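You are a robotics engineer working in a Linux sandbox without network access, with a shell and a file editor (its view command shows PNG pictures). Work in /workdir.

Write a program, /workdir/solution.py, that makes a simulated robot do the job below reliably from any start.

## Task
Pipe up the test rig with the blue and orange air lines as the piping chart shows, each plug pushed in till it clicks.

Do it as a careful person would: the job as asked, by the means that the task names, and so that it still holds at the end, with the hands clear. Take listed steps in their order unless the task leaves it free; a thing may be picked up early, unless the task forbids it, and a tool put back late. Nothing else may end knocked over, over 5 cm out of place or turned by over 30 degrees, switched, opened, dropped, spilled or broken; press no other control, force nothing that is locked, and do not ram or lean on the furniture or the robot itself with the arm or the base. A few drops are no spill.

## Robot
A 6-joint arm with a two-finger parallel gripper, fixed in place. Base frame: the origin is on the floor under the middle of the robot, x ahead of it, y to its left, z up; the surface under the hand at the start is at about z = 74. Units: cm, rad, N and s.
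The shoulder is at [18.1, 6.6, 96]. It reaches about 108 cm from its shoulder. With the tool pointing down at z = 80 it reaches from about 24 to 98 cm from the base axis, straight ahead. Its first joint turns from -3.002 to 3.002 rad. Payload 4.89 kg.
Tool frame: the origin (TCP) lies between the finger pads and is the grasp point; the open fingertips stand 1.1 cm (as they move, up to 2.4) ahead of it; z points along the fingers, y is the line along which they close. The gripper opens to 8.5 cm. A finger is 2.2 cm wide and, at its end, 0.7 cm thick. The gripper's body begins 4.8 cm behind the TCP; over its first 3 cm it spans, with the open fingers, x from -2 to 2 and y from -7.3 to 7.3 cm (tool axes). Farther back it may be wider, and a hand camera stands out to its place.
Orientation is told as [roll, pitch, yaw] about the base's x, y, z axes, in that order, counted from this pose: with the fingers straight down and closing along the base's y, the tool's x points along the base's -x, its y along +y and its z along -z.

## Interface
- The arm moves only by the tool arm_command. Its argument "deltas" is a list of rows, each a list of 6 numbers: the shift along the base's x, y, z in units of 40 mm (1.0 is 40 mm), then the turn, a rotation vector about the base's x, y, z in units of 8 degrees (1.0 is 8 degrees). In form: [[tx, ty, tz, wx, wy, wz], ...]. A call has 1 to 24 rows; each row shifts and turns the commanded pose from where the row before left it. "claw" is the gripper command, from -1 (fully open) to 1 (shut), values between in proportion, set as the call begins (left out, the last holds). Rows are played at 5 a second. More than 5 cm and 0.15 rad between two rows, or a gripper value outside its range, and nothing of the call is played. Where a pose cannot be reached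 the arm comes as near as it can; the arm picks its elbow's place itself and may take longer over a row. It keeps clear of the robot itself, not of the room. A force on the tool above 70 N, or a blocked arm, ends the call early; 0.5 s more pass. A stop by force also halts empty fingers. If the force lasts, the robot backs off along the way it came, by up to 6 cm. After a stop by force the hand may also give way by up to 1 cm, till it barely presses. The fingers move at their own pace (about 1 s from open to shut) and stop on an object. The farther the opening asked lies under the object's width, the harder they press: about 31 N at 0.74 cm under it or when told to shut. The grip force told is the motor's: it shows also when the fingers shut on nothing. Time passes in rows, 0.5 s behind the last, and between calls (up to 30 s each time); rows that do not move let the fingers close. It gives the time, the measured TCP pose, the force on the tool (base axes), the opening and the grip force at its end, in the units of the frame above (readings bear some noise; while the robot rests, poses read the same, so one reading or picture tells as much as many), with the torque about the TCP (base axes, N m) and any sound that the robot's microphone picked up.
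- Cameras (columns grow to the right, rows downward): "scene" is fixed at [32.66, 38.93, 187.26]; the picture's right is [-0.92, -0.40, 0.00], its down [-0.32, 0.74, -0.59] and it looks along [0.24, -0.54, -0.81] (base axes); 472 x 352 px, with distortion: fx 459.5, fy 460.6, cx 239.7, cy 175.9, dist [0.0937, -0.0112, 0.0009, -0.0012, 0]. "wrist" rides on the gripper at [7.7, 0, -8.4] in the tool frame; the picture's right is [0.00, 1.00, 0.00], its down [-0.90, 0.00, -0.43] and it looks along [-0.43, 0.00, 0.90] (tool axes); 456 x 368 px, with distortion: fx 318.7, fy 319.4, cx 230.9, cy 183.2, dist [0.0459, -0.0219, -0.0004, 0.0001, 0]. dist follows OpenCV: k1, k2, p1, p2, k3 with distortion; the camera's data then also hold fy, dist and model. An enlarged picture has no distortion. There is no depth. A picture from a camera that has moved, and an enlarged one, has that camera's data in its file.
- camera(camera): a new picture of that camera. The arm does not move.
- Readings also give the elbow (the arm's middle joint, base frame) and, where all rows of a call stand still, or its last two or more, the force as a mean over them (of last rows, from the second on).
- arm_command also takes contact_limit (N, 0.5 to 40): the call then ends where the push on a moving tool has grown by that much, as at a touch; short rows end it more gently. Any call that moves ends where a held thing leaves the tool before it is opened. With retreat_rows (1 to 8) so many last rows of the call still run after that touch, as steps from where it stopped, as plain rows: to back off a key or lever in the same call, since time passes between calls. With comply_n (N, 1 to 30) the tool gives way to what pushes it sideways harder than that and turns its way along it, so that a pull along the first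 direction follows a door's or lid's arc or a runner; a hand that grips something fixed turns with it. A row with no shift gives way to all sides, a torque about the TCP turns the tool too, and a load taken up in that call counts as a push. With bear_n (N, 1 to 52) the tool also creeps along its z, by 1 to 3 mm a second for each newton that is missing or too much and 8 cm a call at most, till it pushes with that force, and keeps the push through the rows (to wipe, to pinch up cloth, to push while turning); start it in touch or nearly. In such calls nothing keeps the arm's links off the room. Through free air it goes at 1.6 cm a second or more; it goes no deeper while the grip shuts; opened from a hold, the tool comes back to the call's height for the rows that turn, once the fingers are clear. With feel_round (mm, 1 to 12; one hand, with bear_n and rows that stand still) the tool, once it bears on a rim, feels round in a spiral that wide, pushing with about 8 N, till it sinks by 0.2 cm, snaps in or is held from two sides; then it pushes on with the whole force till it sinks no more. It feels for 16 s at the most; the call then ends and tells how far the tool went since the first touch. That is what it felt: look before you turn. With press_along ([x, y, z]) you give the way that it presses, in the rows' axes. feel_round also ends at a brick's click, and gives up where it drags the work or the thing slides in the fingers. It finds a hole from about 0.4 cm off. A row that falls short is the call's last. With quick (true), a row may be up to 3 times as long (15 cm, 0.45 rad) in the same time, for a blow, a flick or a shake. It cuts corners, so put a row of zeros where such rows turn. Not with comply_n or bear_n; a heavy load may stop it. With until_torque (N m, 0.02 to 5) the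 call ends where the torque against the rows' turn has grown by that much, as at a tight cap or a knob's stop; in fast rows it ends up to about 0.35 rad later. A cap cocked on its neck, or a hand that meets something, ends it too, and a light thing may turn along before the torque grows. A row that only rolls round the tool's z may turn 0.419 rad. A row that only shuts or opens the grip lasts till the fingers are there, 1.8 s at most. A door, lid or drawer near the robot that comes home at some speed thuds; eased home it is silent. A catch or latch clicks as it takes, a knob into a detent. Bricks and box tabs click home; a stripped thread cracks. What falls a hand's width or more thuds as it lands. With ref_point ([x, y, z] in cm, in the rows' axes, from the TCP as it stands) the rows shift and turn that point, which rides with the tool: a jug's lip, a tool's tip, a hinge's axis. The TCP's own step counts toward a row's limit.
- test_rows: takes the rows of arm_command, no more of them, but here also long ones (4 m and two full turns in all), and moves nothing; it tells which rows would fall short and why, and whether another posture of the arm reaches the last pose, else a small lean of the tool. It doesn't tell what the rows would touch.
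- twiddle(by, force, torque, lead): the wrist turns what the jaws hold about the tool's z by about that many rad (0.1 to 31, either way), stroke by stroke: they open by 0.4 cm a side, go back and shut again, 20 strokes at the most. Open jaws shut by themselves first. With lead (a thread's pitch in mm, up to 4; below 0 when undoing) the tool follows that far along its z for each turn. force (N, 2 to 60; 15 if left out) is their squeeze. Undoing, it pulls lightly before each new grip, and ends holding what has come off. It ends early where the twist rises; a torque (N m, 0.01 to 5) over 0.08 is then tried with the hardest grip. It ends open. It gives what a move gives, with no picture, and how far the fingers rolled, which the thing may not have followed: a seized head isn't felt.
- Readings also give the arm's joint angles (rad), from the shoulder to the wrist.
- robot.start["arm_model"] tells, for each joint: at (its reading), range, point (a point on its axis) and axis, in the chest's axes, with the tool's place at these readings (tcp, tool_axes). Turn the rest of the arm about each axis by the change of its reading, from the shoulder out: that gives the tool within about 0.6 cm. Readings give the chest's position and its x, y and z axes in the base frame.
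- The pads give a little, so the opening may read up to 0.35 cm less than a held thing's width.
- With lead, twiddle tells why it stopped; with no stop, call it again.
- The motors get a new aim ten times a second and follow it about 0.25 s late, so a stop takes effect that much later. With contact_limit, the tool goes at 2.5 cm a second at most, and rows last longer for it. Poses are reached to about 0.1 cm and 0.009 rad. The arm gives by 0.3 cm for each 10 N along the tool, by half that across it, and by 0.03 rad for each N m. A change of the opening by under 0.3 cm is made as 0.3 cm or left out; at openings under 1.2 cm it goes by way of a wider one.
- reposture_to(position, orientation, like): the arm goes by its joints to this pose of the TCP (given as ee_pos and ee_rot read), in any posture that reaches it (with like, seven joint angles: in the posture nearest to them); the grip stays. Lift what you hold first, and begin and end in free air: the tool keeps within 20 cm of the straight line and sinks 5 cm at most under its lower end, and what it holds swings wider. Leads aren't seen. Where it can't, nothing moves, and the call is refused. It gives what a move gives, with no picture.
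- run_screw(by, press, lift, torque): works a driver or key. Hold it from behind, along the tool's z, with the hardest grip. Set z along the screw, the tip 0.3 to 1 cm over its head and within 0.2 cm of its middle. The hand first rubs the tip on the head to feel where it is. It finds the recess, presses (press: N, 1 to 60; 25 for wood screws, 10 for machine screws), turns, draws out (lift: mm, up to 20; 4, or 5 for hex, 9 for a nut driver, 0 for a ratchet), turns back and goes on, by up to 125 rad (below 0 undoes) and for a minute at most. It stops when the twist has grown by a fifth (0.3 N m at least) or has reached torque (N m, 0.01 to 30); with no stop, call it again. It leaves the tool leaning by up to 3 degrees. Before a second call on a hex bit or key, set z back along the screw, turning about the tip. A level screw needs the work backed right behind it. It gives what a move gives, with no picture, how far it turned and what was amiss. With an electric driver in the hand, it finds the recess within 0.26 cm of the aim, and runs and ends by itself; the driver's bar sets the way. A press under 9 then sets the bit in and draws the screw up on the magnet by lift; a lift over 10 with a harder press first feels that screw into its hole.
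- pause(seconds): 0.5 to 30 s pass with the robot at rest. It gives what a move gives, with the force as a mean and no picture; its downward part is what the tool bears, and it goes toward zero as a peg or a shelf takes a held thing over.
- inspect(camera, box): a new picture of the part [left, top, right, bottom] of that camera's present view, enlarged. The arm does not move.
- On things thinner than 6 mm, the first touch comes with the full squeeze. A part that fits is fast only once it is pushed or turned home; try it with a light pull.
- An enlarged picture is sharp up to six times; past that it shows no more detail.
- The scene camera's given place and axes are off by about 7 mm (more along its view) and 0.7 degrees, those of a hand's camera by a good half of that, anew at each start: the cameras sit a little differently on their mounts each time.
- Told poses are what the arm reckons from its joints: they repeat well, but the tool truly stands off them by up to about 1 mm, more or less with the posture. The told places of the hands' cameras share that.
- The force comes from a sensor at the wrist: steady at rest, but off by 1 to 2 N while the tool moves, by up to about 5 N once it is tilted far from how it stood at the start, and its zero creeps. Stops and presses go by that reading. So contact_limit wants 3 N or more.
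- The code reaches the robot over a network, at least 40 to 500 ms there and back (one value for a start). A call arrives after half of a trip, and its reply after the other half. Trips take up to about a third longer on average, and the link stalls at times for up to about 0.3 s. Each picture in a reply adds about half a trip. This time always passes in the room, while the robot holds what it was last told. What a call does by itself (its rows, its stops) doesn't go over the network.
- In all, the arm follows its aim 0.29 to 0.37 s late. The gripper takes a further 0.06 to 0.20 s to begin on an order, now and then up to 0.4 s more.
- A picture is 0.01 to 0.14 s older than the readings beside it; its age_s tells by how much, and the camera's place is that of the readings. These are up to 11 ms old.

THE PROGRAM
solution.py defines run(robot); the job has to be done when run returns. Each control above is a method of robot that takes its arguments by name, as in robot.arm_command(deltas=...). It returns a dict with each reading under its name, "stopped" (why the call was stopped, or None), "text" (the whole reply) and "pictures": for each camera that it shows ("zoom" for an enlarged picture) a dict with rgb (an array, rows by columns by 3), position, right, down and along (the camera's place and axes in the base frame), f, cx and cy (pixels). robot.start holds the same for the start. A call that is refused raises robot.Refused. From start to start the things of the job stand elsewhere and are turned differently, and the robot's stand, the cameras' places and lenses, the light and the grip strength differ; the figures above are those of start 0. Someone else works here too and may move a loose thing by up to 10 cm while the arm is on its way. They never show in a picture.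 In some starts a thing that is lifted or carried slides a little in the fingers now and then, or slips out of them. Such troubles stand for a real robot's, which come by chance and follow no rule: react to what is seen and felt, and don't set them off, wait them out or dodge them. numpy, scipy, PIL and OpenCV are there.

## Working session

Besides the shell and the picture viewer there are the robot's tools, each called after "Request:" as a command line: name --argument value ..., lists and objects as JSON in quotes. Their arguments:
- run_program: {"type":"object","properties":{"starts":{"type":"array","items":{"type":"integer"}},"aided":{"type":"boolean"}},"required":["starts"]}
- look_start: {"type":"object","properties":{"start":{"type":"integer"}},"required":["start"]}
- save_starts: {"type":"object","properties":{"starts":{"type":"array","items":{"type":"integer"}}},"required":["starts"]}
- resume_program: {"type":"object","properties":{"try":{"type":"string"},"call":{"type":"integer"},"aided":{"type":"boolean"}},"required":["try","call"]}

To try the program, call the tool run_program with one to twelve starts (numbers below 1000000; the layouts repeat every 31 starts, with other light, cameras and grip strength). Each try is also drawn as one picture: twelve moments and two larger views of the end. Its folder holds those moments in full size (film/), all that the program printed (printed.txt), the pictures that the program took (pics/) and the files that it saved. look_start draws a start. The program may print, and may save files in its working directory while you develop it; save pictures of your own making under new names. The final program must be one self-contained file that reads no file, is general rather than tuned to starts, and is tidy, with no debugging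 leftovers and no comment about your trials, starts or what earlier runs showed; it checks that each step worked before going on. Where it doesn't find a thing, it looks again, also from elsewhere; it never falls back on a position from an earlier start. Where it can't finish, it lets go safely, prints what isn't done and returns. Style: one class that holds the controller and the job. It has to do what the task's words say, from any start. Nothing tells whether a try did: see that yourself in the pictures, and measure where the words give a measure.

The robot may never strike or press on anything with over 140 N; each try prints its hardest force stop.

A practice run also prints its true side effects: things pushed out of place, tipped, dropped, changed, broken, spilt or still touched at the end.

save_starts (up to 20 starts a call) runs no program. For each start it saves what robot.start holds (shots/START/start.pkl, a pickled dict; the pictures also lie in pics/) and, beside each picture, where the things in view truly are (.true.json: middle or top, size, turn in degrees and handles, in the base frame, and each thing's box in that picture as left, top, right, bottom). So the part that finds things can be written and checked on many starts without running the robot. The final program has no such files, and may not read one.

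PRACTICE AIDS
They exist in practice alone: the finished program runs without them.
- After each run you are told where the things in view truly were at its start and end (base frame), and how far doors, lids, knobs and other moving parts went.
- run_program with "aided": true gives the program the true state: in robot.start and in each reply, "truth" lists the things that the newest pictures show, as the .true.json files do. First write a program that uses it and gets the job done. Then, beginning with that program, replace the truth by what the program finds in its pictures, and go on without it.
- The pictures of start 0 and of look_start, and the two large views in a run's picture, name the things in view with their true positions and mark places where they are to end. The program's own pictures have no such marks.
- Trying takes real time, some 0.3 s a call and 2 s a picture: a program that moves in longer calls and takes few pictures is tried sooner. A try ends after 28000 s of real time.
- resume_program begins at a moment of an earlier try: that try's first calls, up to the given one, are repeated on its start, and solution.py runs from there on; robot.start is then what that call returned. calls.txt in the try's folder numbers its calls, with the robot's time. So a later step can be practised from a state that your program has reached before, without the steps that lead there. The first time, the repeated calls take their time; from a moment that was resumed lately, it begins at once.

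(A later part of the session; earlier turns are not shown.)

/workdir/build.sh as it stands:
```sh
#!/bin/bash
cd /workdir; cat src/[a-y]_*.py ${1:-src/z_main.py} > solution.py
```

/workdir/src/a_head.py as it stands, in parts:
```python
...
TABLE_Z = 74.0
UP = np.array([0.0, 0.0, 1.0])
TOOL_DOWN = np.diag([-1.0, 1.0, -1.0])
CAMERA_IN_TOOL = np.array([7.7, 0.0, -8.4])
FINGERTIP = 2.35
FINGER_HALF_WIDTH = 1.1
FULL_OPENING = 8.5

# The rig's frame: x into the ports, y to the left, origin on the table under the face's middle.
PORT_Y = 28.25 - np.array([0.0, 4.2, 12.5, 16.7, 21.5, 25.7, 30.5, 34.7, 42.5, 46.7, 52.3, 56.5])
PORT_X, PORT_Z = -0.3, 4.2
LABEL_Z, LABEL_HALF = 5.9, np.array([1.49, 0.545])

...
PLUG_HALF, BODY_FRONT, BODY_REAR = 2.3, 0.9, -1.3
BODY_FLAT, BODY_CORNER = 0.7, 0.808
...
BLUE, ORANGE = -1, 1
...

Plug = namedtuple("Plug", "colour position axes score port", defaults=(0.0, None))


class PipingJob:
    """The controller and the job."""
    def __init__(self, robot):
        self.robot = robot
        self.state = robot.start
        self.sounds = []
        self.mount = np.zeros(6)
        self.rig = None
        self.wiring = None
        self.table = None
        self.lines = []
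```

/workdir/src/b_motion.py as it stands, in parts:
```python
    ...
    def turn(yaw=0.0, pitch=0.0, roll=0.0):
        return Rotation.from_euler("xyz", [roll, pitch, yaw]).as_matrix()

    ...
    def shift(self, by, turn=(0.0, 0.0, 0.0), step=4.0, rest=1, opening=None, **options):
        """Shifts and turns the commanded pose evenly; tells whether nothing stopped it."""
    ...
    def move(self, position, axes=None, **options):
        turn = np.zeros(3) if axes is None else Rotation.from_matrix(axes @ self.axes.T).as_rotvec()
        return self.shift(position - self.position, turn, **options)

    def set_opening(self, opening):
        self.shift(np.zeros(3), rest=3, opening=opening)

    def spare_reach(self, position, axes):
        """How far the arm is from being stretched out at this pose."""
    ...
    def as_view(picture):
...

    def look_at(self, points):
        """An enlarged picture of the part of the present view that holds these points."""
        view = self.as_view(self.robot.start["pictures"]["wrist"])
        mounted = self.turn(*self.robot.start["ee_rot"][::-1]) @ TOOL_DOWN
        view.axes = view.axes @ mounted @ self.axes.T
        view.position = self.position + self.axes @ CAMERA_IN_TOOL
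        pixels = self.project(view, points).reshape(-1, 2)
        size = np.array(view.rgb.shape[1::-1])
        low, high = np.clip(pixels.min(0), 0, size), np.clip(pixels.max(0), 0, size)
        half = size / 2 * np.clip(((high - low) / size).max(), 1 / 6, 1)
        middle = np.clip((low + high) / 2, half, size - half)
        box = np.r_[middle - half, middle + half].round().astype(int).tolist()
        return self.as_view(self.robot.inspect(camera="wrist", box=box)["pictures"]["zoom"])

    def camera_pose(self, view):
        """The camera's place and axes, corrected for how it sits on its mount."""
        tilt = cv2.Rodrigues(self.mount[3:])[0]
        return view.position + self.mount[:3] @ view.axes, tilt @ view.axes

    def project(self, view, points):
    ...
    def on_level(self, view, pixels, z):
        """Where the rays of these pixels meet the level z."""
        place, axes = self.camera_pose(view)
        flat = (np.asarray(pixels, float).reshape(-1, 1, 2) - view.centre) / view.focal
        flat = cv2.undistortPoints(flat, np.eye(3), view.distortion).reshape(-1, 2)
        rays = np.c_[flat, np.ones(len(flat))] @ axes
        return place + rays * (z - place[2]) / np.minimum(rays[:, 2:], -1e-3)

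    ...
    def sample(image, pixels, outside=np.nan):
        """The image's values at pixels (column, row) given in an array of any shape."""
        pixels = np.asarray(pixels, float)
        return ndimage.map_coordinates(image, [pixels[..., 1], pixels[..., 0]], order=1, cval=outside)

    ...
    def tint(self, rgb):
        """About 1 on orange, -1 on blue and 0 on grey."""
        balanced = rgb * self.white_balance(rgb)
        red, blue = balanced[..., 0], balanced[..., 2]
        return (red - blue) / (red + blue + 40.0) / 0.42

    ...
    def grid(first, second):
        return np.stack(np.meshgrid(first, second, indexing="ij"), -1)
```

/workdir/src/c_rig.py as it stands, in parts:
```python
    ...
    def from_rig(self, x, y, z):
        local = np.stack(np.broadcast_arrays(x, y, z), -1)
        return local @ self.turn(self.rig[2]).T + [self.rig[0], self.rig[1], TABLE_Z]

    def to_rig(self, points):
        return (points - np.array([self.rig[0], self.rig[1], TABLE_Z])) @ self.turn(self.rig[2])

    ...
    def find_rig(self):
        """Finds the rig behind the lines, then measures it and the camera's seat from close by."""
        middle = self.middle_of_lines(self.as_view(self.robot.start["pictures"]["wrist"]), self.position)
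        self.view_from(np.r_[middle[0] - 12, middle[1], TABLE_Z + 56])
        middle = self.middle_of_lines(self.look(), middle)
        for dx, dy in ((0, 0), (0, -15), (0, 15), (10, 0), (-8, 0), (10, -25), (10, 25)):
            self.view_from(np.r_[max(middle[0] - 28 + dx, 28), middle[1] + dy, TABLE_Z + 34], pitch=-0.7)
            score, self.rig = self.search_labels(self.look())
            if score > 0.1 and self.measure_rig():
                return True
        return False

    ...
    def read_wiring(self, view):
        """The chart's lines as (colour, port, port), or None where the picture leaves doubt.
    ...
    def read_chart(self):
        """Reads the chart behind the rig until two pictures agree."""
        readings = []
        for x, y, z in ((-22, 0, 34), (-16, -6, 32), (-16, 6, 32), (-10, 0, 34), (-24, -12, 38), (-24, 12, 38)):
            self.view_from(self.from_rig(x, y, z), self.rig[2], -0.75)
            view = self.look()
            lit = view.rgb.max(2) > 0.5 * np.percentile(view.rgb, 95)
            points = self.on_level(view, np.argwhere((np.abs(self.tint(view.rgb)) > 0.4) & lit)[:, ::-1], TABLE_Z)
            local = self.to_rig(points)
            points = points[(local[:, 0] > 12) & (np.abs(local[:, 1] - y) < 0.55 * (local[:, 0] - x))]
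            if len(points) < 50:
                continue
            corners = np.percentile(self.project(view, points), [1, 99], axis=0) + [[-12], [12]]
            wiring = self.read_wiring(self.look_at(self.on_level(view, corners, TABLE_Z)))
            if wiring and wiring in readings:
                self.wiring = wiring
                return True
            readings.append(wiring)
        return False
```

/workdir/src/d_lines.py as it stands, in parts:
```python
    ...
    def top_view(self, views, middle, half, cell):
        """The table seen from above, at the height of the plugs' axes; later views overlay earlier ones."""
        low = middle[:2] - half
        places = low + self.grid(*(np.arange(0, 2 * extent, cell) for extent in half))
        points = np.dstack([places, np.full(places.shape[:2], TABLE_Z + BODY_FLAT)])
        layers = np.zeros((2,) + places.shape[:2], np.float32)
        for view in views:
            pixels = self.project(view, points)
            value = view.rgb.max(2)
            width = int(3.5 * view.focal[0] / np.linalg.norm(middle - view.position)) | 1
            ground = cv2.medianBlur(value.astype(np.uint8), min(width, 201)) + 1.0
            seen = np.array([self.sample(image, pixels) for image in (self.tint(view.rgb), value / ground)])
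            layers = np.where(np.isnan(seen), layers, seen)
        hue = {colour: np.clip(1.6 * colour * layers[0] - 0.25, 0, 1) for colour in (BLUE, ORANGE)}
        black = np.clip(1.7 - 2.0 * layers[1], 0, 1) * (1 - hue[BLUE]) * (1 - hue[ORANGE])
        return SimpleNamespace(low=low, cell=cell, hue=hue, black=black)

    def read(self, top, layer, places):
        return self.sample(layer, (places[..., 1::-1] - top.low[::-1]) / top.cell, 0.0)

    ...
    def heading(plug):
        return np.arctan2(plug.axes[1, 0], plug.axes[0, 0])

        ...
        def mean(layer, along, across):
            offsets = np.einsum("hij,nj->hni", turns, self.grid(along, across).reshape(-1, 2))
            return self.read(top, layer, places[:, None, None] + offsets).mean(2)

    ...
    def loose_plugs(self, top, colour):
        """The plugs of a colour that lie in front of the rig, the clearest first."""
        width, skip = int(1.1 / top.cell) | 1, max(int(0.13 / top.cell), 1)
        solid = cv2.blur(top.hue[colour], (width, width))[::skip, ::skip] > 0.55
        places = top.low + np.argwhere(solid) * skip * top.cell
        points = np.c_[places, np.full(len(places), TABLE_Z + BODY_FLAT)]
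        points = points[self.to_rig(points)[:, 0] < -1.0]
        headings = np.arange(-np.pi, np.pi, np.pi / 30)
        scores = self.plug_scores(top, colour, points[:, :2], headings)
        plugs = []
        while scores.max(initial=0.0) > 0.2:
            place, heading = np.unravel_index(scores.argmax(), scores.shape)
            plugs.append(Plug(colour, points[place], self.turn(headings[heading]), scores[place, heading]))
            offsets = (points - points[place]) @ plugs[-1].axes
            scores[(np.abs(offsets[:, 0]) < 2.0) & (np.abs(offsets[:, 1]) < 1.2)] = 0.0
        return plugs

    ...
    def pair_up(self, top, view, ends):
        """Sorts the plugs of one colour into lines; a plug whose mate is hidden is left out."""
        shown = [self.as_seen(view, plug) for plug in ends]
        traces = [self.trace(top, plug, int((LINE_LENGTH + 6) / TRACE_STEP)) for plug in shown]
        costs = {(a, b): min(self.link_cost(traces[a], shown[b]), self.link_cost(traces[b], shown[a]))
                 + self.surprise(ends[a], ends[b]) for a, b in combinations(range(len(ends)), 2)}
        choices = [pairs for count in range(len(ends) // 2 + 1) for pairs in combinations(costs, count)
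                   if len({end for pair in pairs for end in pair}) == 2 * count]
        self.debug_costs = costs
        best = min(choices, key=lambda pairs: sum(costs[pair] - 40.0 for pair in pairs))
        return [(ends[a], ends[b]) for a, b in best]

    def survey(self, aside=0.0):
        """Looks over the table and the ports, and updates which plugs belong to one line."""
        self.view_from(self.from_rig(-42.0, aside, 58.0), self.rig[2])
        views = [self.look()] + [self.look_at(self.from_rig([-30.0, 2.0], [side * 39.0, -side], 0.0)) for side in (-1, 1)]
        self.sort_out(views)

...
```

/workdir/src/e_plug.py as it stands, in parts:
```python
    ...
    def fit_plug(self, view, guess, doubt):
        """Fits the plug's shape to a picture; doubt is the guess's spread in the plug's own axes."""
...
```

View /workdir/v/a.png

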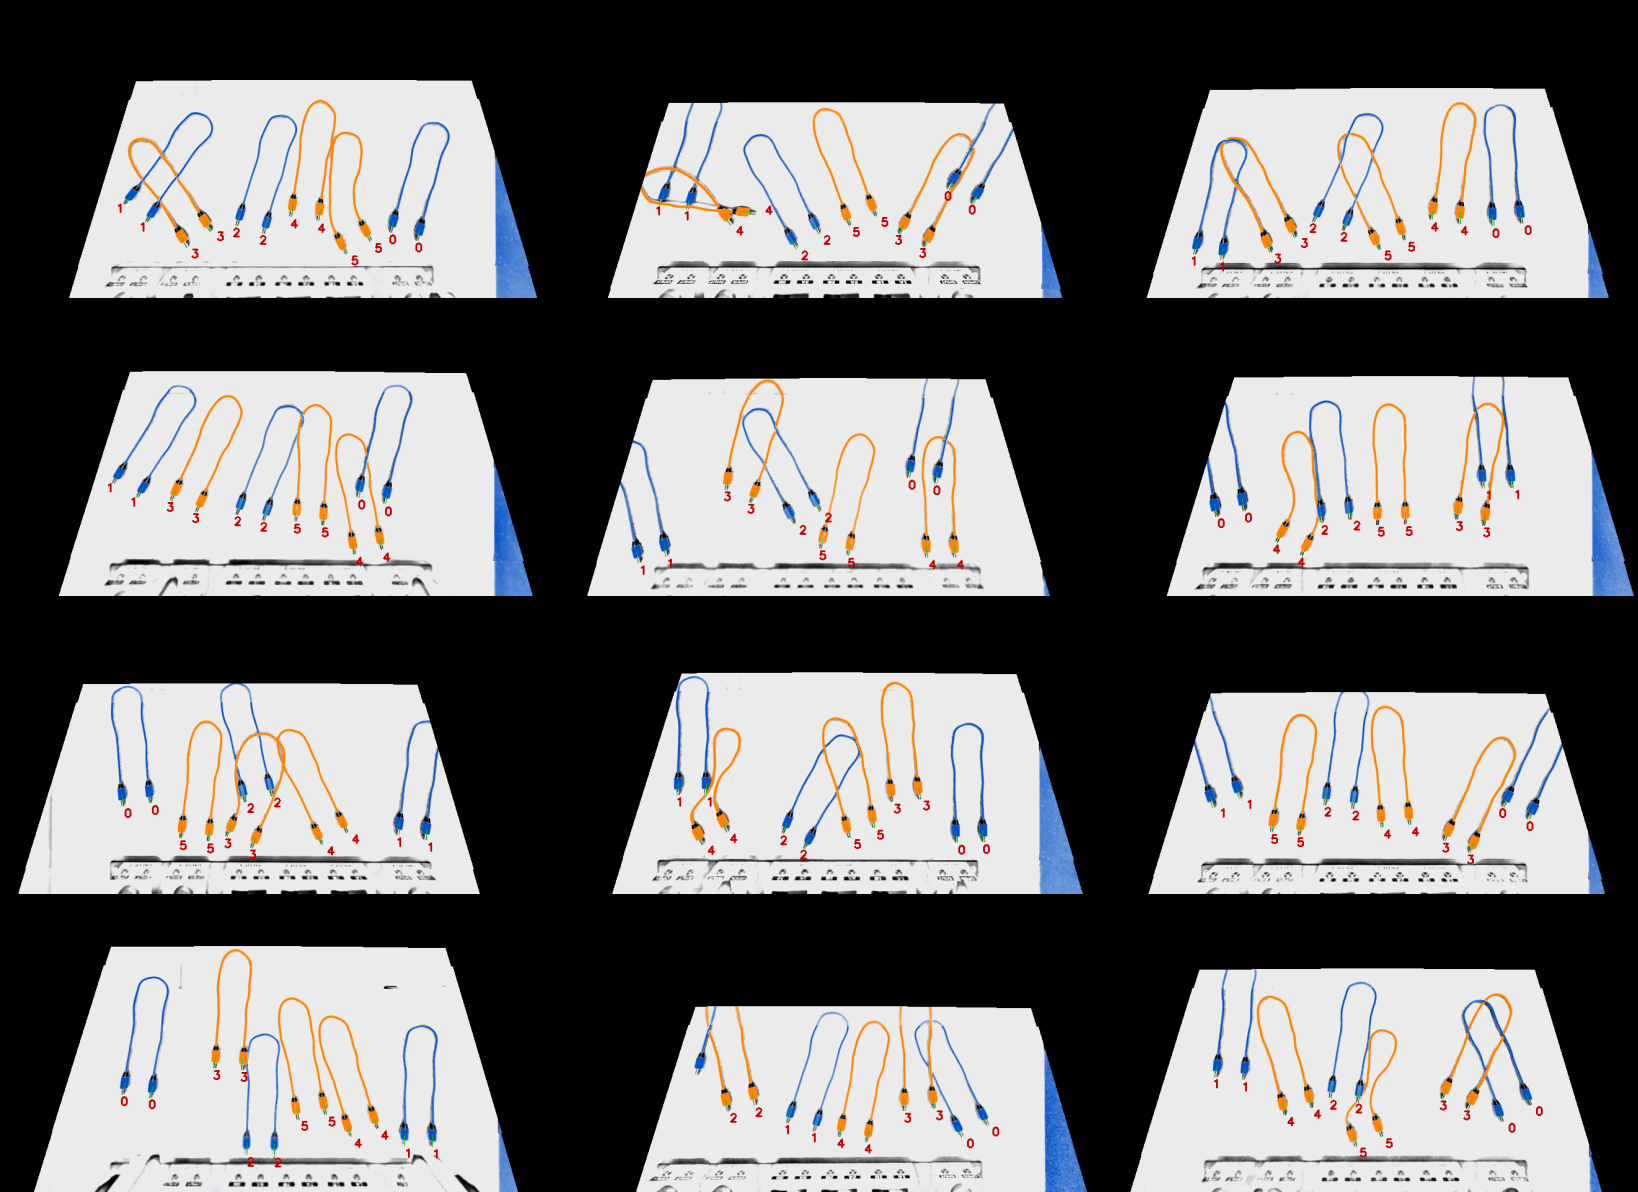

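```bash
cd /workdir; python3 - <<'E'
s=open('src/d_lines.py').read()
s=s.replace('''        black = np.clip(1.7''','''        hue[BLUE] -= cv2.morphologyEx(hue[BLUE], cv2.MORPH_OPEN, np.ones((int(3.2 / cell),) * 2))
        black = np.clip(1.7''')
s=s.replace("hue[BLUE] -= cv2.morphologyEx(hue[BLUE], cv2.MORPH_OPEN, np.ones((int(3.2 / cell),) * 2))","hue[BLUE] = cv2.morphologyEx(hue[BLUE], cv2.MORPH_TOPHAT, np.ones((int(3.2 / cell) | 1,) * 2))")
s=s.replace("scores.max(initial=0.0) > 0.2:","scores.max(initial=0.0) > 0.25:")
s=s.replace("self.from_rig(-42.0, aside, 58.0)","self.from_rig(-44.0, aside, 62.0)")
s=s.replace("self.from_rig([-30.0, 2.0], [side * 39.0, -side], 0.0)","self.from_rig([-28.0, 3.0], [side * 42.0, 0.0], 0.0)")
s=s.replace("        self.debug_costs = costs\n","")
open('src/d_lines.py','w').write(s)
s=open('src/c_rig.py').read()
s=s.replace("score > 0.1 and","score > 0.04 and")
s=s.replace("self.rig[2], -0.75)","self.rig[2], -1.05)")
s=s.replace('''            points = self.on_level(view, np.argwhere((np.abs(self.tint(view.rgb)) > 0.4) & lit)[:, ::-1], TABLE_Z)
            local = self.to_rig(points)
            points = points[(local[:, 0] > 12) & (np.abs(local[:, 1] - y) < 0.55 * (local[:, 0] - x))]
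            if len(points) < 50:
                continue
            corners = np.percentile(self.project(view, points), [1, 99], axis=0) + [[-12], [12]]
            wiring = self.read_wiring(self.look_at(self.on_level(view, corners, TABLE_Z)))
''','''            pixels = np.argwhere((self.tint(view.rgb) > 0.45) & lit)[:, ::-1]
            pixels = pixels[pixels[:, 1] > self.project(view, self.from_rig(0.0, y, RIG_HEIGHT))[1]]
            if len(pixels) < 50:
                continue
            corners = np.percentile(pixels, [0.5, 99.5], axis=0)
            wiring = self.read_wiring(self.enlarge(corners + np.ptp(corners[:, 0]) * np.array([[-0.17], [0.17]])))
''')
open('src/c_rig.py','w').write(s)
s=open('src/b_motion.py').read()
old=s[s.index("    def look_at"):s.index("    def camera_pose")]
new='''    def enlarge(self, pixels):
        """An enlarged picture of the part of the present view that holds these pixels."""
        size = np.array(self.robot.start["pictures"]["wrist"]["rgb"].shape[1::-1])
        low, high = np.clip(pixels.min(0), 0, size), np.clip(pixels.max(0), 0, size)
        half = size / 2 * np.clip(((high - low) / size).max(), 1 / 6, 1)
        middle = np.clip((low + high) / 2, half, size - half)
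        box = np.r_[middle - half, middle + half].round().astype(int).tolist()
        return self.as_view(self.robot.inspect(camera="wrist", box=box)["pictures"]["zoom"])

    def look_at(self, points):
        view = self.as_view(self.robot.start["pictures"]["wrist"])
        view.axes = view.axes @ self.turn(*self.robot.start["ee_rot"][::-1]) @ TOOL_DOWN @ self.axes.T
        view.position = self.position + self.axes @ CAMERA_IN_TOOL
        return self.enlarge(self.project(view, points).reshape(-1, 2))

'''
s=s.replace(old,new)
open('src/b_motion.py','w').write(s)
s=open('src/a_head.py').read()
s=s.replace("PORT_X, PORT_Z = -0.3, 4.2\n","PORT_X, PORT_Z, BORE_RADIUS = -0.3, 4.2, 0.31\nRIG_HEIGHT = 10.0\n")
s=s.replace("FULL_OPENING = 8.5\n","FULL_OPENING, PLUG_OPENING = 8.5, 2.8\nARM_STIFFNESS = 30.0\nHOVER = 10.0\n")
s=s.replace("        self.lines = []\n","        self.lines = []\n        self.aim = np.zeros(3)\n")
s=s.replace('''
Plug = namedtuple''','''
# How far off a plug's pose may be: shifts along its own axes, then turns about them.
DOUBT_ON_TABLE = np.array([1.0, 1.0, 0.1, 0.1, 0.04, 0.3])
DOUBT_IN_HAND = np.array([0.5, 0.1, 0.5, 0.3, 0.3, 0.02])

Plug = namedtuple''')
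open('src/a_head.py','w').write(s)
E
cat > src/f_hand.py <<'E'
    # ------------------------------------------------------------------ picking up

    def grip_pose(self, plug, lean, station=-0.6):
        """The tool's pose with the fingertips round a lying plug, leaning forward by lean."""
        level = self.turn(self.heading(plug))
        axes = level @ self.turn(pitch=-lean) @ TOOL_DOWN
        tips = np.r_[plug.position[:2], TABLE_Z] + level @ [station + lean, 0.0, 0.36 + 0.65 * lean]
        return tips - FINGERTIP * axes[:, 2], axes

    def port_axes(self, roll):
        return self.turn(self.rig[2], roll=roll)

    def plan_lean(self, plug, port):
        """The least lean of the fingers and roll about the stem that reach both the plug and its port."""
        choices = sorted(((lean, roll) for lean in np.arange(0, 0.41, 0.04) for roll in np.arange(-0.36, 0.37, 0.04)),
                         key=lambda choice: 3 * choice[0] ** 2 + choice[1] ** 2)
        seat = self.from_rig(PORT_X, PORT_Y[port], PORT_Z + 3.0)
        for lean, roll in choices:
            position, axes = self.grip_pose(plug, lean)
            seated = self.port_axes(roll) @ self.turn(pitch=-lean) @ TOOL_DOWN
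            if min(self.spare_reach(position + HOVER * UP, axes),
                   self.spare_reach(seat - FINGERTIP * seated[:, 2], seated)) > 0.7:
                return lean, roll
        return None

    def around(self, plug, back, front, side):
        return plug.position + np.dstack([self.grid([-back, front], [-side, side]), np.zeros((2, 2))]) @ plug.axes.T

    def examine(self, plug, lean):
        """Looks at a lying plug from close by; gives its exact pose and the table round it."""
        position, axes = self.grip_pose(plug, lean)
        self.move(position + HOVER * UP, axes, step=4.8, rest=2, opening=FULL_OPENING)
        view = self.look_at(self.around(plug, 6.0, 4.0, 4.0))
        top = self.top_view([view], plug.position, np.array([7.0, 7.0]), 0.06)
        for seen in self.loose_plugs(top, plug.colour):
            if np.linalg.norm(seen.position - plug.position) < 1.2 and seen.axes[:, 0] @ plug.axes[:, 0] > 0.8:
                return self.fit_plug(view, seen, DOUBT_ON_TABLE), top
        return None, top

    def in_tool(self, plug):
        return plug._replace(position=(plug.position - self.position) @ self.axes, axes=self.axes.T @ plug.axes)

    def in_room(self, held):
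        return held._replace(position=self.position + self.axes @ held.position, axes=self.axes @ held.axes)

    def look_in_hand(self, held, ahead=2.6):
        plug = self.in_room(held)
        view = self.look_at(self.around(plug, 3.4, ahead, 1.5))
        return view, self.in_tool(self.fit_plug(view, plug, DOUBT_IN_HAND))

    def holding(self):
        return 1.15 < self.state["gripper_width"] < 1.8

    def let_go(self):
        self.set_opening(PLUG_OPENING)
        self.shift(-3.0 * self.axes[:, 2], rest=0)
        self.move(np.r_[self.position[:2], TABLE_Z + RIG_HEIGHT + 4.0])

    def pick_up(self, plug, lean):
        """Grips a lying plug by its body; gives its pose in the tool's frame, or None."""
        position, axes = self.grip_pose(plug, lean)
        self.move(position + 6.0 * UP, axes, step=1.0, opening=PLUG_OPENING)
        if self.move(position, axes, step=0.5, rest=2, contact_limit=10.0):
            self.move(position, axes, rest=2)
            held = self.in_tool(plug._replace(position=np.r_[plug.position[:2], TABLE_Z + BODY_FLAT],
                                              axes=self.turn(self.heading(plug))))
            self.look_in_hand(held)
            self.set_opening(0.0)
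            if self.holding():
                return held
        self.let_go()
        return None

    # ------------------------------------------------------------------ plugging in

    def tip(self, held):
        """The held plug's tip in the rig's frame."""
        plug = self.in_room(held)
        return self.to_rig(plug.position + PLUG_HALF * plug.axes[:, 0])

    def bring_tip(self, held, tip, roll, **options):
        """Moves the held plug's tip to a place in the rig's frame, its stem along the ports."""
        along = held.axes[:, 0] * [1.0, 0.0, 1.0]
        along /= np.linalg.norm(along)
        axes = self.port_axes(roll) @ np.array([along, [0.0, 1.0, 0.0], np.cross(along, [0.0, 1.0, 0.0])])
        return self.move(self.from_rig(*tip) - axes @ (held.position + PLUG_HALF * held.axes[:, 0]), axes, **options)

    def measure_port(self, view, port):
        """The middle of a port's mouth in the rig's frame, as this picture shows it."""
        cell, pad = 0.02, 17
        radius = np.linalg.norm(self.grid(*[np.arange(-23, 24) * cell] * 2), axis=2)
        pattern = np.clip((radius - BORE_RADIUS) / 0.04, -1, 1) * (np.abs(radius - BORE_RADIUS) < 0.14)
        window = self.grid(*[np.arange(-23 - pad, 24 + pad) * cell] * 2)
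        points = self.from_rig(PORT_X, PORT_Y[port] + window[..., 0], PORT_Z + window[..., 1])
        patch = self.sample(view.rgb.mean(2), self.project(view, points), 128.0)
        score = cv2.matchTemplate(patch, pattern.astype(np.float32), cv2.TM_CCOEFF_NORMED)
        peak = np.array(np.unravel_index(score.argmax(), score.shape))
        offset = (peak - pad) * cell if score.max() > 0.4 and np.abs(peak - pad).max() < pad else np.zeros(2)
        return np.array([PORT_X, PORT_Y[port] + offset[0], PORT_Z + offset[1]])

    def push_in(self, held, mouth, roll):
        """Tries the stem at one spot; tells whether it went in, and whether it clicked."""
        inward = self.turn(self.rig[2])[:, 0]
        before = mouth - [0.35, 0.0, 0.0]
        for _ in range(4):
            self.bring_tip(held, before, roll, step=0.5, rest=2)
            if np.linalg.norm((self.tip(held) - before)[1:]) < 0.045:
                break
        free, self.sounds = self.force, []
        self.shift(inward * (mouth[0] + 0.5 - self.tip(held)[0]), step=0.17, rest=3)
        entered = (free - self.force) @ inward < 9.0 or self.tip(held)[0] - mouth[0] > 0.25
        clicked = False
        for _ in range(10 * entered):
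            self.shift(inward * 0.25, step=0.125, rest=3)
            clicked = any("snap" in sound for sound in self.sounds)
            if (free - self.force) @ inward > (10.0 if clicked else 23.0):
                break
        self.shift(-inward * max((free - self.force) @ inward - 2.0, 0.0) / ARM_STIFFNESS, step=0.2, rest=2)
        return clicked

    def plug_in(self, held, port, roll):
        """Carries the held plug to its port and pushes it in till it clicks."""
        _, gripped = self.look_in_hand(held)
        standoff = np.array([PORT_X - 1.3, PORT_Y[port], PORT_Z])
        self.shift(UP * (PORT_Z + 3.0 - self.tip(held)[2]), step=1.0, rest=0)
        self.bring_tip(held, standoff + 3.0 * UP, roll, step=1.5, rest=0)
        self.bring_tip(held, standoff, roll, step=0.75, rest=3)
        if not self.holding():
            return False
        view, now = self.look_in_hand(held, 5.2)
        mouth = self.measure_port(view, port)
        for dy, dz in SEARCH:
            if self.push_in(held, mouth + self.aim + [0.0, dy, dz], roll):
                self.look_in_hand(held)
                return True
            self.shift(self.turn(self.rig[2])[:, 0] * (mouth[0] - 0.4 - self.tip(held)[0]), step=0.3, rest=2)
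        return False

E
cat > src/g_job.py <<'E'
    # ------------------------------------------------------------------ the job

    def next_step(self):
        """The plug to move next and its port; a line that is half done comes first."""
        steps = []
        for colour in (BLUE, ORANGE):
            lines = [line for line in self.lines if line[0].colour == colour]
            wires = [wire[1:] for wire in self.wiring if wire[0] == colour]
            for line in lines:
                seated = [plug.port for plug in line if plug.port is not None]
                wire = next((wire for wire in wires if set(wire) & set(seated)), None)
                if wire:
                    wires.remove(wire)
                    if len(seated) == 1:
                        steps.append((-100.0, next(plug for plug in line if plug.port is None), sum(wire) - seated[0]))
            free = [sorted(line, key=lambda plug: -self.to_rig(plug.position)[1])
                    for line in lines if all(plug.port is None for plug in line)]

            def ways(line, wire):
                return [abs(self.to_rig(plug.position)[1] - PORT_Y[port]) for plug, port in zip(line, wire)]

            order = min(permutations(wires, len(free)), key=lambda order: np.sum(np.square(list(map(ways, free, order)))))
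            for line, wire in zip(free, order):
                others = [self.to_rig(plug.position) for other in self.lines for plug in other
                          if plug.port is None and not any(plug is own for own in line)]
                covered = sum(PORT_Y[wire[1]] - 2.0 < y < PORT_Y[wire[0]] + 2.0 for _, y, _ in others)
                first = np.argmin(ways(line, wire))
                steps.append((covered, line[first], wire[first]))
        return min(steps, key=lambda step: step[0])[1:] if steps else (None, None)

    def run(self):
        if not (self.find_rig() and self.read_chart()):
            print("Not done")
            return
        for _ in range(18):
            self.survey()
            plug, port = self.next_step()
            if plug is None:
                break
            lean, roll = self.plan_lean(plug, port)
            plug, top = self.examine(plug, lean)
            if plug is None:
                continue
            held = self.pick_up(plug, lean)
            if held is None:
                continue
            self.plug_in(held, port, roll)
            self.let_go()
E
python3 - <<'E'
s=open('/workdir/src/a_head.py').read()
s=s.replace('''
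Plug = namedtuple''','''SEARCH = [(0.0, 0.0), (0.0, 0.18), (0.0, -0.18), (0.17, 0.08), (-0.17, 0.08), (0.17, -0.1), (-0.17, -0.1),
          (0.0, 0.36), (0.0, -0.36)]

Plug = namedtuple''')
open('/workdir/src/a_head.py','w').write(s)
E
cat > src/z_main.py <<'E'


def run(robot):
    PipingJob(robot).run()
E
cat > src/z_dev.py <<'E'


import pickle, time, traceback, functools
np.set_printoptions(precision=2, suppress=True, linewidth=200)
LOG = open("log.txt", "w")
REC = []


def brief(x):
    if isinstance(x, Plug):
        e = Rotation.from_matrix(x.axes if np.linalg.norm(x.position) > 8 else TOOL_DOWN @ x.axes).as_euler("xyz")
        return "<%s %s rpy(%.3f %.3f %.3f) s%.2f%s>" % ("B" if x.colour < 0 else "O", x.position, *e, x.score, "" if x.port is None else " p%d" % x.port)
    if isinstance(x, SimpleNamespace):
        return "."
    if isinstance(x, (tuple, list)):
        return "(" + ", ".join(map(brief, x)) + ")"
    if isinstance(x, (float, np.floating)):
        return "%.2f" % x
    return str(x).replace("\n", "")[:60]


class Spy:
    def __init__(s, robot):
        s.r, s.start, s.Refused, s.n, s.pic, s.job = robot, robot.start, robot.Refused, 0, 0, None

    def __getattr__(s, name):
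        def call(**k):
            r = getattr(s.r, name)(**k)
            s.n += 1
            if name in ("camera", "inspect"):
                REC.append(dict(kind="picture", n=s.n, state={a: b for a, b in s.job.state.items() if a not in ("text", "truth")},
                                picture=list(r["pictures"].values())[0], truth=r.get("truth"), stack=list(STACK),
                                rig=s.job.rig, mount=s.job.mount))
            elif name == "arm_command":
                print("      .%d t%.1f" % (s.n, r["time"]), np.sum(k["deltas"], 0)[:3] * 4, r["ee_pos"], r["ee_rot"], r.get("mean force", r["force"]),
                      r["gripper_width"], r["stopped"] or "", r.get("heard") or "", file=LOG)
            return r
        return call


STACK = []


def watch(name):
    f = getattr(PipingJob, name)

    def g(self, *a, **k):
        STACK.append(name)
        n0 = self.robot.n
        try:
            r = f(self, *a, **k)
        finally:
            STACK.pop()
        print("  " * len(STACK) + "%s[%d-%d]" % (name, n0, self.robot.n), brief(a), "->", brief(r), file=LOG)
        if name == "survey":
            print("   lines", [[("p%d" % p.port if p.port is not None else "%s%.0f,%.0f" % ("BO"[p.colour > 0], *self.to_rig(p.position)[:2])) for p in l] for l in self.lines], file=LOG)
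        if name == "find_rig":
            print("   rig", self.rig, self.mount[:3], self.mount[3:] * 1000, file=LOG)
        if name not in ("push_in",):
            REC.append(dict(kind=name, n=self.robot.n, args=[x for x in a if not isinstance(x, SimpleNamespace)],
                            result=[x for x in r if not isinstance(x, SimpleNamespace)] if type(r) is tuple else r,
                            lines=list(self.lines), wiring=self.wiring))
        LOG.flush()
        return r
    setattr(PipingJob, name, g)


for _name in "find_rig measure_rig read_wiring survey next_step plan_lean examine pick_up look_in_hand measure_port push_in plug_in put_down drag_clear unplug obstruction".split():
    if hasattr(PipingJob, _name):
        watch(_name)


def run(robot):
    spy = Spy(robot)
    spy.job = job = PipingJob(spy)
    t = time.time()
    try:
        job.run()
    except Exception:
        traceback.print_exc()
    print("seated", sum(p.port is not None for l in job.lines for p in l), "calls", spy.n, "sim", job.state["time"], "real %.0f" % (time.time() - t))
    pickle.dump([{k: ([tuple(x) if isinstance(x, Plug) else x for x in v] if k in ("args", "result") and type(v) is list else
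                      tuple(v) if isinstance(v, Plug) else [[tuple(p) for p in l] for l in v] if k == "lines" else v)
                  for k, v in r.items()} for r in REC], open("rec.pkl", "wb"))
    LOG.close()
E
./build.sh src/z_dev.py; python3 -c "import solution"; rm -f log.txt
```

```text
(no output)
```

Request:
run_program --starts '[0]' --aided true

```text
start 0: the program ran to its end; ended at 484 s after 262 calls; force stops 0; side effects: none; picture: runs/012_start0/film.png
truly, at the start (base frame, cm): blue air line middle [52.9, -33.0, 74.3]; blue line plug middle [65.8, -34.0, 74.7], turned -107.0 degrees; blue line plug middle [64.1, -39.3, 74.7], turned -107.0 degrees; orange air line middle [50.2, -24.0, 74.3]; orange line plug middle [63.1, -23.2, 74.7], turned -99.0 degrees; orange line plug middle [62.2, -28.7, 74.7], turned -99.0 degrees; blue air line middle [54.4, -1.8, 74.3]; blue line plug middle [67.2, -2.9, 74.7], turned -107.0 degrees; blue line plug middle [65.5, -8.2, 74.7], turned -107.0 degrees; orange air line middle [56.7, -18.2, 74.3]; orange line plug middle [67.4, -13.9, 74.7], turned -62.0 degrees; orange line plug middle [70.0, -18.8, 74.7], turned -62.0 degrees; blue air line middle [51.6, -52.0, 74.4]; blue line plug middle [63.5, -57.1, 74.7], turned -123.0 degrees; blue line plug middle [60.1, -61.4, 74.7], turned -128.0 degrees; orange air line middle [56.7, -55.8, 74.4]
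truly, at the end (base frame, cm): blue air line middle [52.9, -33.0, 74.3]; blue line plug middle [65.8, -34.0, 74.7], turned -107.0 degrees; blue line plug middle [64.1, -39.3, 74.7], turned -107.0 degrees; orange air line middle [50.2, -24.0, 74.3]; orange line plug middle [63.1, -23.2, 74.7], turned -99.0 degrees; orange line plug middle [62.2, -28.7, 74.7], turned -99.0 degrees; blue air line middle [54.4, -1.8, 74.3]; blue line plug middle [67.2, -2.9, 74.7], turned -107.0 degrees; blue line plug middle [65.5, -8.2, 74.7], turned -107.0 degrees; orange air line middle [56.7, -18.2, 74.3]; orange line plug middle [67.4, -13.9, 74.7], turned -62.0 degrees; orange line plug middle [70.0, -18.8, 74.7], turned -62.0 degrees; blue air line middle [56.3, -47.1, 74.6]; blue line plug middle [61.5, -58.9, 74.8], turned -164.0 degrees; blue line plug middle [59.6, -58.9, 74.7], turned -155.0 degrees; orange air line middle [62.0, -49.2, 75.7]
seated 0 calls 262 sim 484.0 real 653
```

```bash
cd /workdir; head -100 runs/012_start0/log.txt | cut -c1-230
```

```text
      .1 t2.2 [10.78  8.92 14.26] [49.59, -23.13, 121.53] [0.0, 0.002, 0.002] [-0.48, 0.67, 0.19] 8.52  
      .3 t5.2 [ -1.96  -5.05 -14.99] [47.73, -28.15, 106.62] [0.004, -0.7, -0.005] [-0.52, 1.0, 2.1] 8.52  
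      .5 t7.6 [ 6.57 -4.19 -8.21] [54.25, -32.32, 98.32] [-0.005, -0.602, 0.004] [0.1, 0.7, 1.25] 8.52  
      .7 t10.4 [12.2  19.85 -8.57] [66.44, -12.49, 89.74] [0.002, -0.353, -0.003] [-0.41, 1.01, 0.79] 8.52  
      .9 t13.2 [ 0.31 -5.38 -1.97] [66.71, -17.94, 87.85] [0.004, -0.248, -0.597] [-0.64, -0.31, 1.12] 8.52  
      .11 t15.9 [  3.6  -14.7   -0.44] [70.35, -32.62, 87.33] [-0.002, -0.101, 0.001] [-0.58, 0.24, -0.17] 8.52  
      .13 t18.6 [ -3.71 -11.62   1.93] [66.59, -44.2, 89.33] [-0.002, -0.401, 0.55] [-0.41, 1.22, 0.41] 8.52  
      .15 t21.9 [-0.92 -7.54  0.93] [65.67, -51.77, 90.25] [-0.002, -0.4, -0.297] [-0.24, 0.51, 1.48] 8.52  
  measure_rig[4-16] () -> True
find_rig[0-16] () -> True
   rig [ 74.77 -32.65   0.  ] [-0.2   0.02 -0.57] [-1.35 -0.52 -0.28]
      .17 t25.0 [-1.78 19.11 20.25] [63.92, -32.6, 110.45] [0.009, -1.047, -0.007] [-0.64, 3.25, 3.79] 8.52  
read_wiring[19-19] (.) -> ((-1, 0, 4), (-1, 2, 8), (-1, 6, 11), (1, 1, 5), (1, 3, 9), (1, 7, 10))
      .20 t27.4 [ 5.97 -6.06 -1.95] [69.84, -38.67, 108.51] [-0.007, -1.051, 0.007] [-0.29, 1.6, 3.16] 8.52  
read_wiring[22-22] (.) -> ((-1, 0, 4), (-1, 2, 8), (-1, 6, 11), (1, 1, 5), (1, 3, 9), (1, 7, 10))
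      .23 t31.3 [-31.37   6.    19.09] [38.46, -32.64, 127.56] [0.002, 0.002, 0.002] [-1.27, 1.0, -0.26] 8.52  
survey[22-26] () -> None
   lines [['B-7,30', 'B-9,24'], ['B-14,-29', 'B-11,-25'], ['B-10,-7', 'B-9,-1'], ['O-9,-14', 'O-6,-18'], ['O-12,4', 'O-11,9'], ['O-7,19', 'O-4,14']]
next_step[26-26] () -> (<O [ 68.89 -50.92  74.7 ] rpy(0.000 0.000 0.524) s0.93>, 10)
plan_lean[26-26] (<O [ 68.89 -50.92  74.7 ] rpy(0.000 0.000 0.524) s0.93>, 10) -> (0.00, -0.00)
      .27 t39.4 [ 29.91 -18.58 -40.85] [68.37, -51.27, 86.76] [-0.001, 0.004, 0.525] [0.07, 0.34, -0.48] 8.52  
examine[26-28] (<O [ 68.89 -50.92  74.7 ] rpy(0.000 0.000 0.524) s0.93>, 0.00) -> (<O [ 68.74 -51.03  74.62] rpy(0.017 -0.027 0.579) s1.00>, .)
      .29 t41.9 [-0.13 -0.09 -4.05] [68.23, -51.33, 82.74] [0.0, -0.001, 0.578] [-0.8, 0.0, -0.2] 2.84  
      .30 t45.8 [ 0.01 -0.03 -6.03] [68.2, -51.36, 76.74] [0.0, -0.001, 0.578] [-0.47, -0.55, 0.15] 2.84  
      .31 t47.3 [ 0.04 -0.   -0.03] [68.2, -51.36, 76.75] [0.0, -0.001, 0.578] [-0.6, -0.58, 0.18] 2.84  
  look_in_hand[31-32] (<O [-0.63 -0.02  2.05] rpy(0.000 0.001 0.001) s1.00>) -> (., <O [-0.65 -0.02  2.1 ] rpy(-0.017 -0.030 0.001) s0.94>)
      .33 t49.6 [0. 0. 0.] [68.2, -51.36, 76.75] [0.0, -0.001, 0.578] [-0.56, -0.64, 0.24] 1.6  
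pick_up[28-33] (<O [ 68.74 -51.03  74.62] rpy(0.017 -0.027 0.579) s1.00>, 0.00) -> <O [-0.63 -0.02  2.05] rpy(0.000 0.001 0.001) s1.00>
  look_in_hand[33-34] (<O [-0.63 -0.02  2.05] rpy(0.000 0.001 0.001) s1.00>) -> (., <O [-0.32 -0.04  1.72] rpy(0.003 0.030 -0.006) s0.72>)
      .35 t52.4 [0.  0.  6.5] [68.2, -51.37, 83.24] [0.0, -0.002, 0.576] [-0.3, 0.5, -0.4] 1.6  
      .36 t54.3 [ 2.05 -5.32  0.01] [70.29, -56.66, 83.21] [0.002, 0.0, 0.011] [-0.7, 0.1, 0.3] 1.6  
      .37 t56.5 [-0.04 -0.03 -2.96] [70.25, -56.7, 80.26] [-0.005, -0.003, -0.007] [-0.79, 0.54, -0.47] 1.6  
  look_in_hand[37-38] (<O [-0.63 -0.02  2.05] rpy(0.000 0.001 0.001) s1.00>, 5.20) -> (., <O [-0.32  0.01  1.75] rpy(0.000 0.021 -0.004) s0.69>)
  measure_port[38-38] (., 10) -> [ -0.3  -24.03   4.22]
      .39 t58.7 [0.95 0.03 0.01] [71.21, -56.66, 80.26] [0.002, 0.0, 0.002] [-0.03, 0.24, -0.42] 1.6  
      .40 t61.2 [0.84 0.   0.  ] [71.98, -56.7, 80.27] [0.002, 0.002, 0.002] [-1.89, 0.06, -0.51] 1.6  
      .41 t63.1 [0.25 0.   0.  ] [72.1, -56.71, 80.26] [0.002, 0.004, 0.002] [-5.15, 0.25, 0.59] 1.6  
      .42 t65.0 [0.25 0.   0.  ] [72.39, -56.7, 80.27] [0.002, 0.004, 0.0] [-5.3, -1.09, 1.47] 1.6  
      .43 t66.8 [0.25 0.   0.  ] [72.51, -56.7, 80.27] [0.004, 0.005, 0.002] [-8.84, 1.03, 1.79] 1.6  
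      .44 t68.7 [0.25 0.   0.  ] [72.6, -56.7, 80.27] [0.004, 0.01, 0.002] [-12.89, 0.78, 1.22] 1.6  
      .45 t70.6 [0.25 0.   0.  ] [72.67, -56.72, 80.28] [0.005, 0.014, 0.002] [-16.95, 1.57, 1.43] 1.6  
      .46 t72.5 [0.25 0.   0.  ] [73.07, -56.7, 80.29] [0.004, 0.01, 0.002] [-12.65, 1.34, 1.28] 1.6  snap
      .47 t74.2 [-0.35 -0.    0.  ] [73.06, -56.7, 80.28] [0.002, 0.004, 0.002] [-3.9, -0.68, -0.34] 1.6  
  push_in[38-47] (<O [-0.63 -0.02  2.05] rpy(0.000 0.001 0.001) s1.00>, [ -0.3  -24.03   4.22], -0.00) -> True
  look_in_hand[47-48] (<O [-0.63 -0.02  2.05] rpy(0.000 0.001 0.001) s1.00>) -> (., <O [-0.29 -0.    1.69] rpy(-0.009 0.004 -0.005) s0.60>)
plug_in[33-48] (<O [-0.63 -0.02  2.05] rpy(0.000 0.001 0.001) s1.00>, 10, -0.00) -> True
      .49 t76.6 [0. 0. 0.] [73.16, -56.66, 80.26] [0.002, 0.004, 0.002] [-1.2, 0.09, -0.41] 2.76  
      .50 t77.7 [ 0.01 -0.01  3.  ] [73.16, -56.65, 83.24] [0.0, 0.002, 0.002] [-0.1, 1.1, -0.2] 2.76  
      .51 t79.1 [0.   0.   4.76] [73.14, -56.64, 88.06] [0.002, 0.004, 0.002] [0.1, 0.7, -0.2] 2.76  
      .52 t83.0 [-34.67  23.97  39.54] [38.4, -32.72, 127.53] [0.003, -0.003, 0.0] [-0.39, 1.08, -0.29] 8.52  
survey[51-55] () -> None
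   lines [['B-7,30', 'B-9,24'], ['B-12,-29', 'B-14,-29'], ['B-10,-7', 'B-9,-1'], ['O-12,4', 'O-11,9'], ['O-4,14', 'O-7,19']]
next_step[55-55] () -> (<B [ 60.64 -61.79  74.7 ] rpy(0.000 0.000 -0.628) s0.76>, 11)
plan_lean[55-55] (<B [ 60.64 -61.79  74.7 ] rpy(0.000 0.000 -0.628) s0.76>, 11) -> (0.00, -0.04)
      .56 t91.1 [ 21.76 -28.72 -40.82] [60.16, -61.42, 86.7] [-0.004, 0.002, -0.623] [0.47, -0.09, -0.34] 8.52  
examine[55-57] (<B [ 60.64 -61.79  74.7 ] rpy(0.000 0.000 -0.628) s0.76>, 0.00) -> (<B [ 60.36 -61.62  74.6 ] rpy(0.053 -0.030 -0.612) s1.00>, .)
      .58 t93.7 [-0.29  0.14 -3.99] [59.82, -61.27, 82.71] [0.0, -0.005, -0.62] [-0.3, -0.2, 0.5] 2.84  
      .59 t97.2 [ 0.05 -0.01 -6.  ] [59.83, -61.28, 77.74] [0.002, -0.005, -0.611] [-0.6, 0.6, 1.8] 2.84 stopped in row 14: the force on the tool changed by as much as was asked; the commanded pose now lies on the row's line, as f
      .60 t98.7 [0. 0. 0.] [59.83, -61.27, 77.75] [0.002, -0.005, -0.611] [-0.73, 0.84, 1.45] 2.84  
      .61 t99.8 [-0.02  0.    3.  ] [59.85, -61.25, 80.66] [0.0, -0.005, -0.611] [0.0, 0.0, 0.7] 2.84  
      .62 t101.3 [0.   0.   7.34] [59.82, -61.29, 88.05] [0.0, -0.005, -0.611] [0.2, 0.6, 0.2] 2.84  
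pick_up[57-62] (<B [ 60.36 -61.62  74.6 ] rpy(0.053 -0.030 -0.612) s1.00>, 0.00) -> None
      .63 t104.9 [-21.35  28.62  39.55] [38.45, -32.68, 127.64] [-0.002, 0.002, 0.0] [-1.02, 1.47, 0.6] 8.52  
survey[62-66] () -> None
   lines [['B-7,30', 'B-9,24'], ['B-12,-29', 'B-14,-29'], ['B-10,-7', 'B-9,-1'], ['p10', 'O-9,-14'], ['O-12,4', 'O-11,9'], ['O-7,19', 'O-4,14']]
next_step[66-66] () -> (<O [ 65.64 -46.29  74.7 ] rpy(0.000 0.000 0.524) s0.93>, 7)
plan_lean[66-66] (<O [ 65.64 -46.29  74.7 ] rpy(0.000 0.000 0.524) s0.93>, 7) -> (0.00, -0.00)
      .67 t112.8 [ 26.67 -13.91 -40.93] [65.1, -46.56, 86.72] [0.003, 0.0, 0.526] [0.42, 0.1, -0.57] 8.52  
examine[66-68] (<O [ 65.64 -46.29  74.7 ] rpy(0.000 0.000 0.524) s0.93>, 0.00) -> (<O [ 65.62 -46.32  74.59] rpy(-0.003 -0.029 0.557) s1.00>, .)
      .69 t115.4 [ 0.02 -0.08 -4.01] [65.12, -46.66, 82.74] [0.0, 0.0, 0.557] [-0.2, 0.4, 0.5] 2.8  
      .70 t119.3 [-0.    0.02 -6.03] [65.13, -46.68, 76.74] [0.0, 0.0, 0.557] [0.0, 0.51, 0.5] 2.8  
      .71 t120.8 [-0.01  0.04 -0.03] [65.13, -46.68, 76.74] [0.0, 0.0, 0.557] [0.08, 0.46, 0.66] 2.8  
  look_in_hand[71-72] (<O [-0.61  0.04  2.04] rpy(0.000 0.000 0.000) s1.00>) -> (., <O [-0.61  0.04  2.09] rpy(-0.014 -0.032 0.001) s0.94>)
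      .73 t123.0 [0. 0. 0.] [65.13, -46.68, 76.74] [0.0, 0.0, 0.557] [0.09, 0.46, 0.72] 1.6  
pick_up[68-73] (<O [ 65.62 -46.32  74.59] rpy(-0.003 -0.029 0.557) s1.00>, 0.00) -> <O [-0.61  0.04  2.04] rpy(0.000 0.000 0.000) s1.00>
  look_in_hand[73-74] (<O [-0.61  0.04  2.04] rpy(0.000 0.000 0.000) s1.00>) -> (., <O [-0.28 -0.    1.7 ] rpy(0.015 0.033 0.004) s0.71>)
      .75 t125.8 [0.  0.  6.5] [65.08, -46.61, 83.24] [0.0, 0.0, 0.557] [-0.5, 0.2, -0.4] 1.6  
      .76 t128.0 [5.18 7.46 0.  ] [70.25, -39.18, 83.17] [-0.002, -0.004, 0.003] [-0.1, 0.4, 0.2] 1.64  
      .77 t130.3 [ 0.01  0.03 -2.93] [70.25, -39.14, 80.27] [-0.002, -0.003, -0.005] [-0.71, 0.81, 0.32] 1.6  
  look_in_hand[77-78] (<O [-0.61  0.04  2.04] rpy(0.000 0.000 0.000) s1.00>, 5.20) -> (., <O [-0.29 -0.01  1.76] rpy(0.011 0.023 0.001) s0.70>)
  measure_port[78-78] (., 7) -> [-0.3  -6.45  4.2 ]
      .79 t132.4 [ 0.96 -0.01 -0.03] [71.18, -39.14, 80.27] [0.007, 0.0, 0.003] [-0.42, 0.84, 0.15] 1.6  
      .80 t135.1 [0.88 0.   0.  ] [72.03, -39.12, 80.25] [0.007, 0.002, 0.003] [-3.46, 0.33, -0.22] 1.6  
      .81 t136.9 [0.25 0.   0.  ] [72.29, -39.14, 80.25] [0.007, 0.003, 0.003] [-3.89, 1.49, 0.64] 1.6  
      .82 t138.8 [0.25 0.   0.  ] [72.47, -39.13, 80.26] [0.007, 0.005, 0.003] [-5.41, 1.91, 0.16] 1.6  
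      .83 t140.7 [0.25 0.   0.  ] [72.53, -39.13, 80.28] [0.009, 0.008, 0.003] [-8.11, 2.12, 0.62] 1.6  
      .84 t142.6 [0.25 0.   0.  ] [72.66, -39.14, 80.28] [0.008, 0.012, 0.003] [-13.13, 3.18, 2.12] 1.6  
      .85 t144.5 [0.25 0.   0.  ] [72.99, -39.14, 80.27] [0.009, 0.009, 0.003] [-10.64, 1.91, 0.91] 1.6  snap
      .86 t146.1 [-0.27 -0.    0.  ] [72.98, -39.13, 80.26] [0.007, 0.003, 0.004] [-2.63, 0.12, -0.36] 1.6  
  push_in[78-86] (<O [-0.61  0.04  2.04] rpy(0.000 0.000 0.000) s1.00>, [-0.3  -6.45  4.2 ], -0.00) -> True
  look_in_hand[86-87] (<O [-0.61  0.04  2.04] rpy(0.000 0.000 0.000) s1.00>) -> (., <O [-0.28  0.02  1.69] rpy(0.023 0.012 -0.001) s0.69>)
plug_in[73-87] (<O [-0.61  0.04  2.04] rpy(0.000 0.000 0.000) s1.00>, 7, -0.00) -> True
      .88 t148.5 [0. 0. 0.] [73.05, -39.08, 80.25] [0.007, 0.003, 0.004] [-0.93, 0.53, -0.05] 2.76  
      .89 t149.5 [ 0.01 -0.02  3.  ] [73.09, -39.11, 83.27] [0.007, 0.001, 0.004] [-0.2, -0.5, -0.1] 2.76  
      .90 t151.0 [0.   0.   4.73] [73.06, -39.1, 87.96] [0.007, 0.003, 0.004] [-0.2, -0.4, -0.6] 2.76  
      .91 t154.7 [-34.59   6.43  39.64] [38.5, -32.6, 127.56] [-0.002, 0.0, 0.003] [-0.96, 0.51, 0.32] 8.48  
survey[90-94] () -> None
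   lines [['B-7,30', 'B-9,24'], ['B-15,-27', 'B-13,-27'], ['B-10,-7', 'B-9,-1'], ['O-12,4', 'O-11,9'], ['O-7,19', 'O-4,14']]
next_step[94-94] () -> (<B [ 59.64 -59.42  74.7 ] rpy(0.000 0.000 -1.047) s0.90>, 11)
plan_lean[94-94] (<B [ 59.64 -59.42  74.7 ] rpy(0.000 0.000 -1.047) s0.90>, 11) -> (0.00, -0.04)
```

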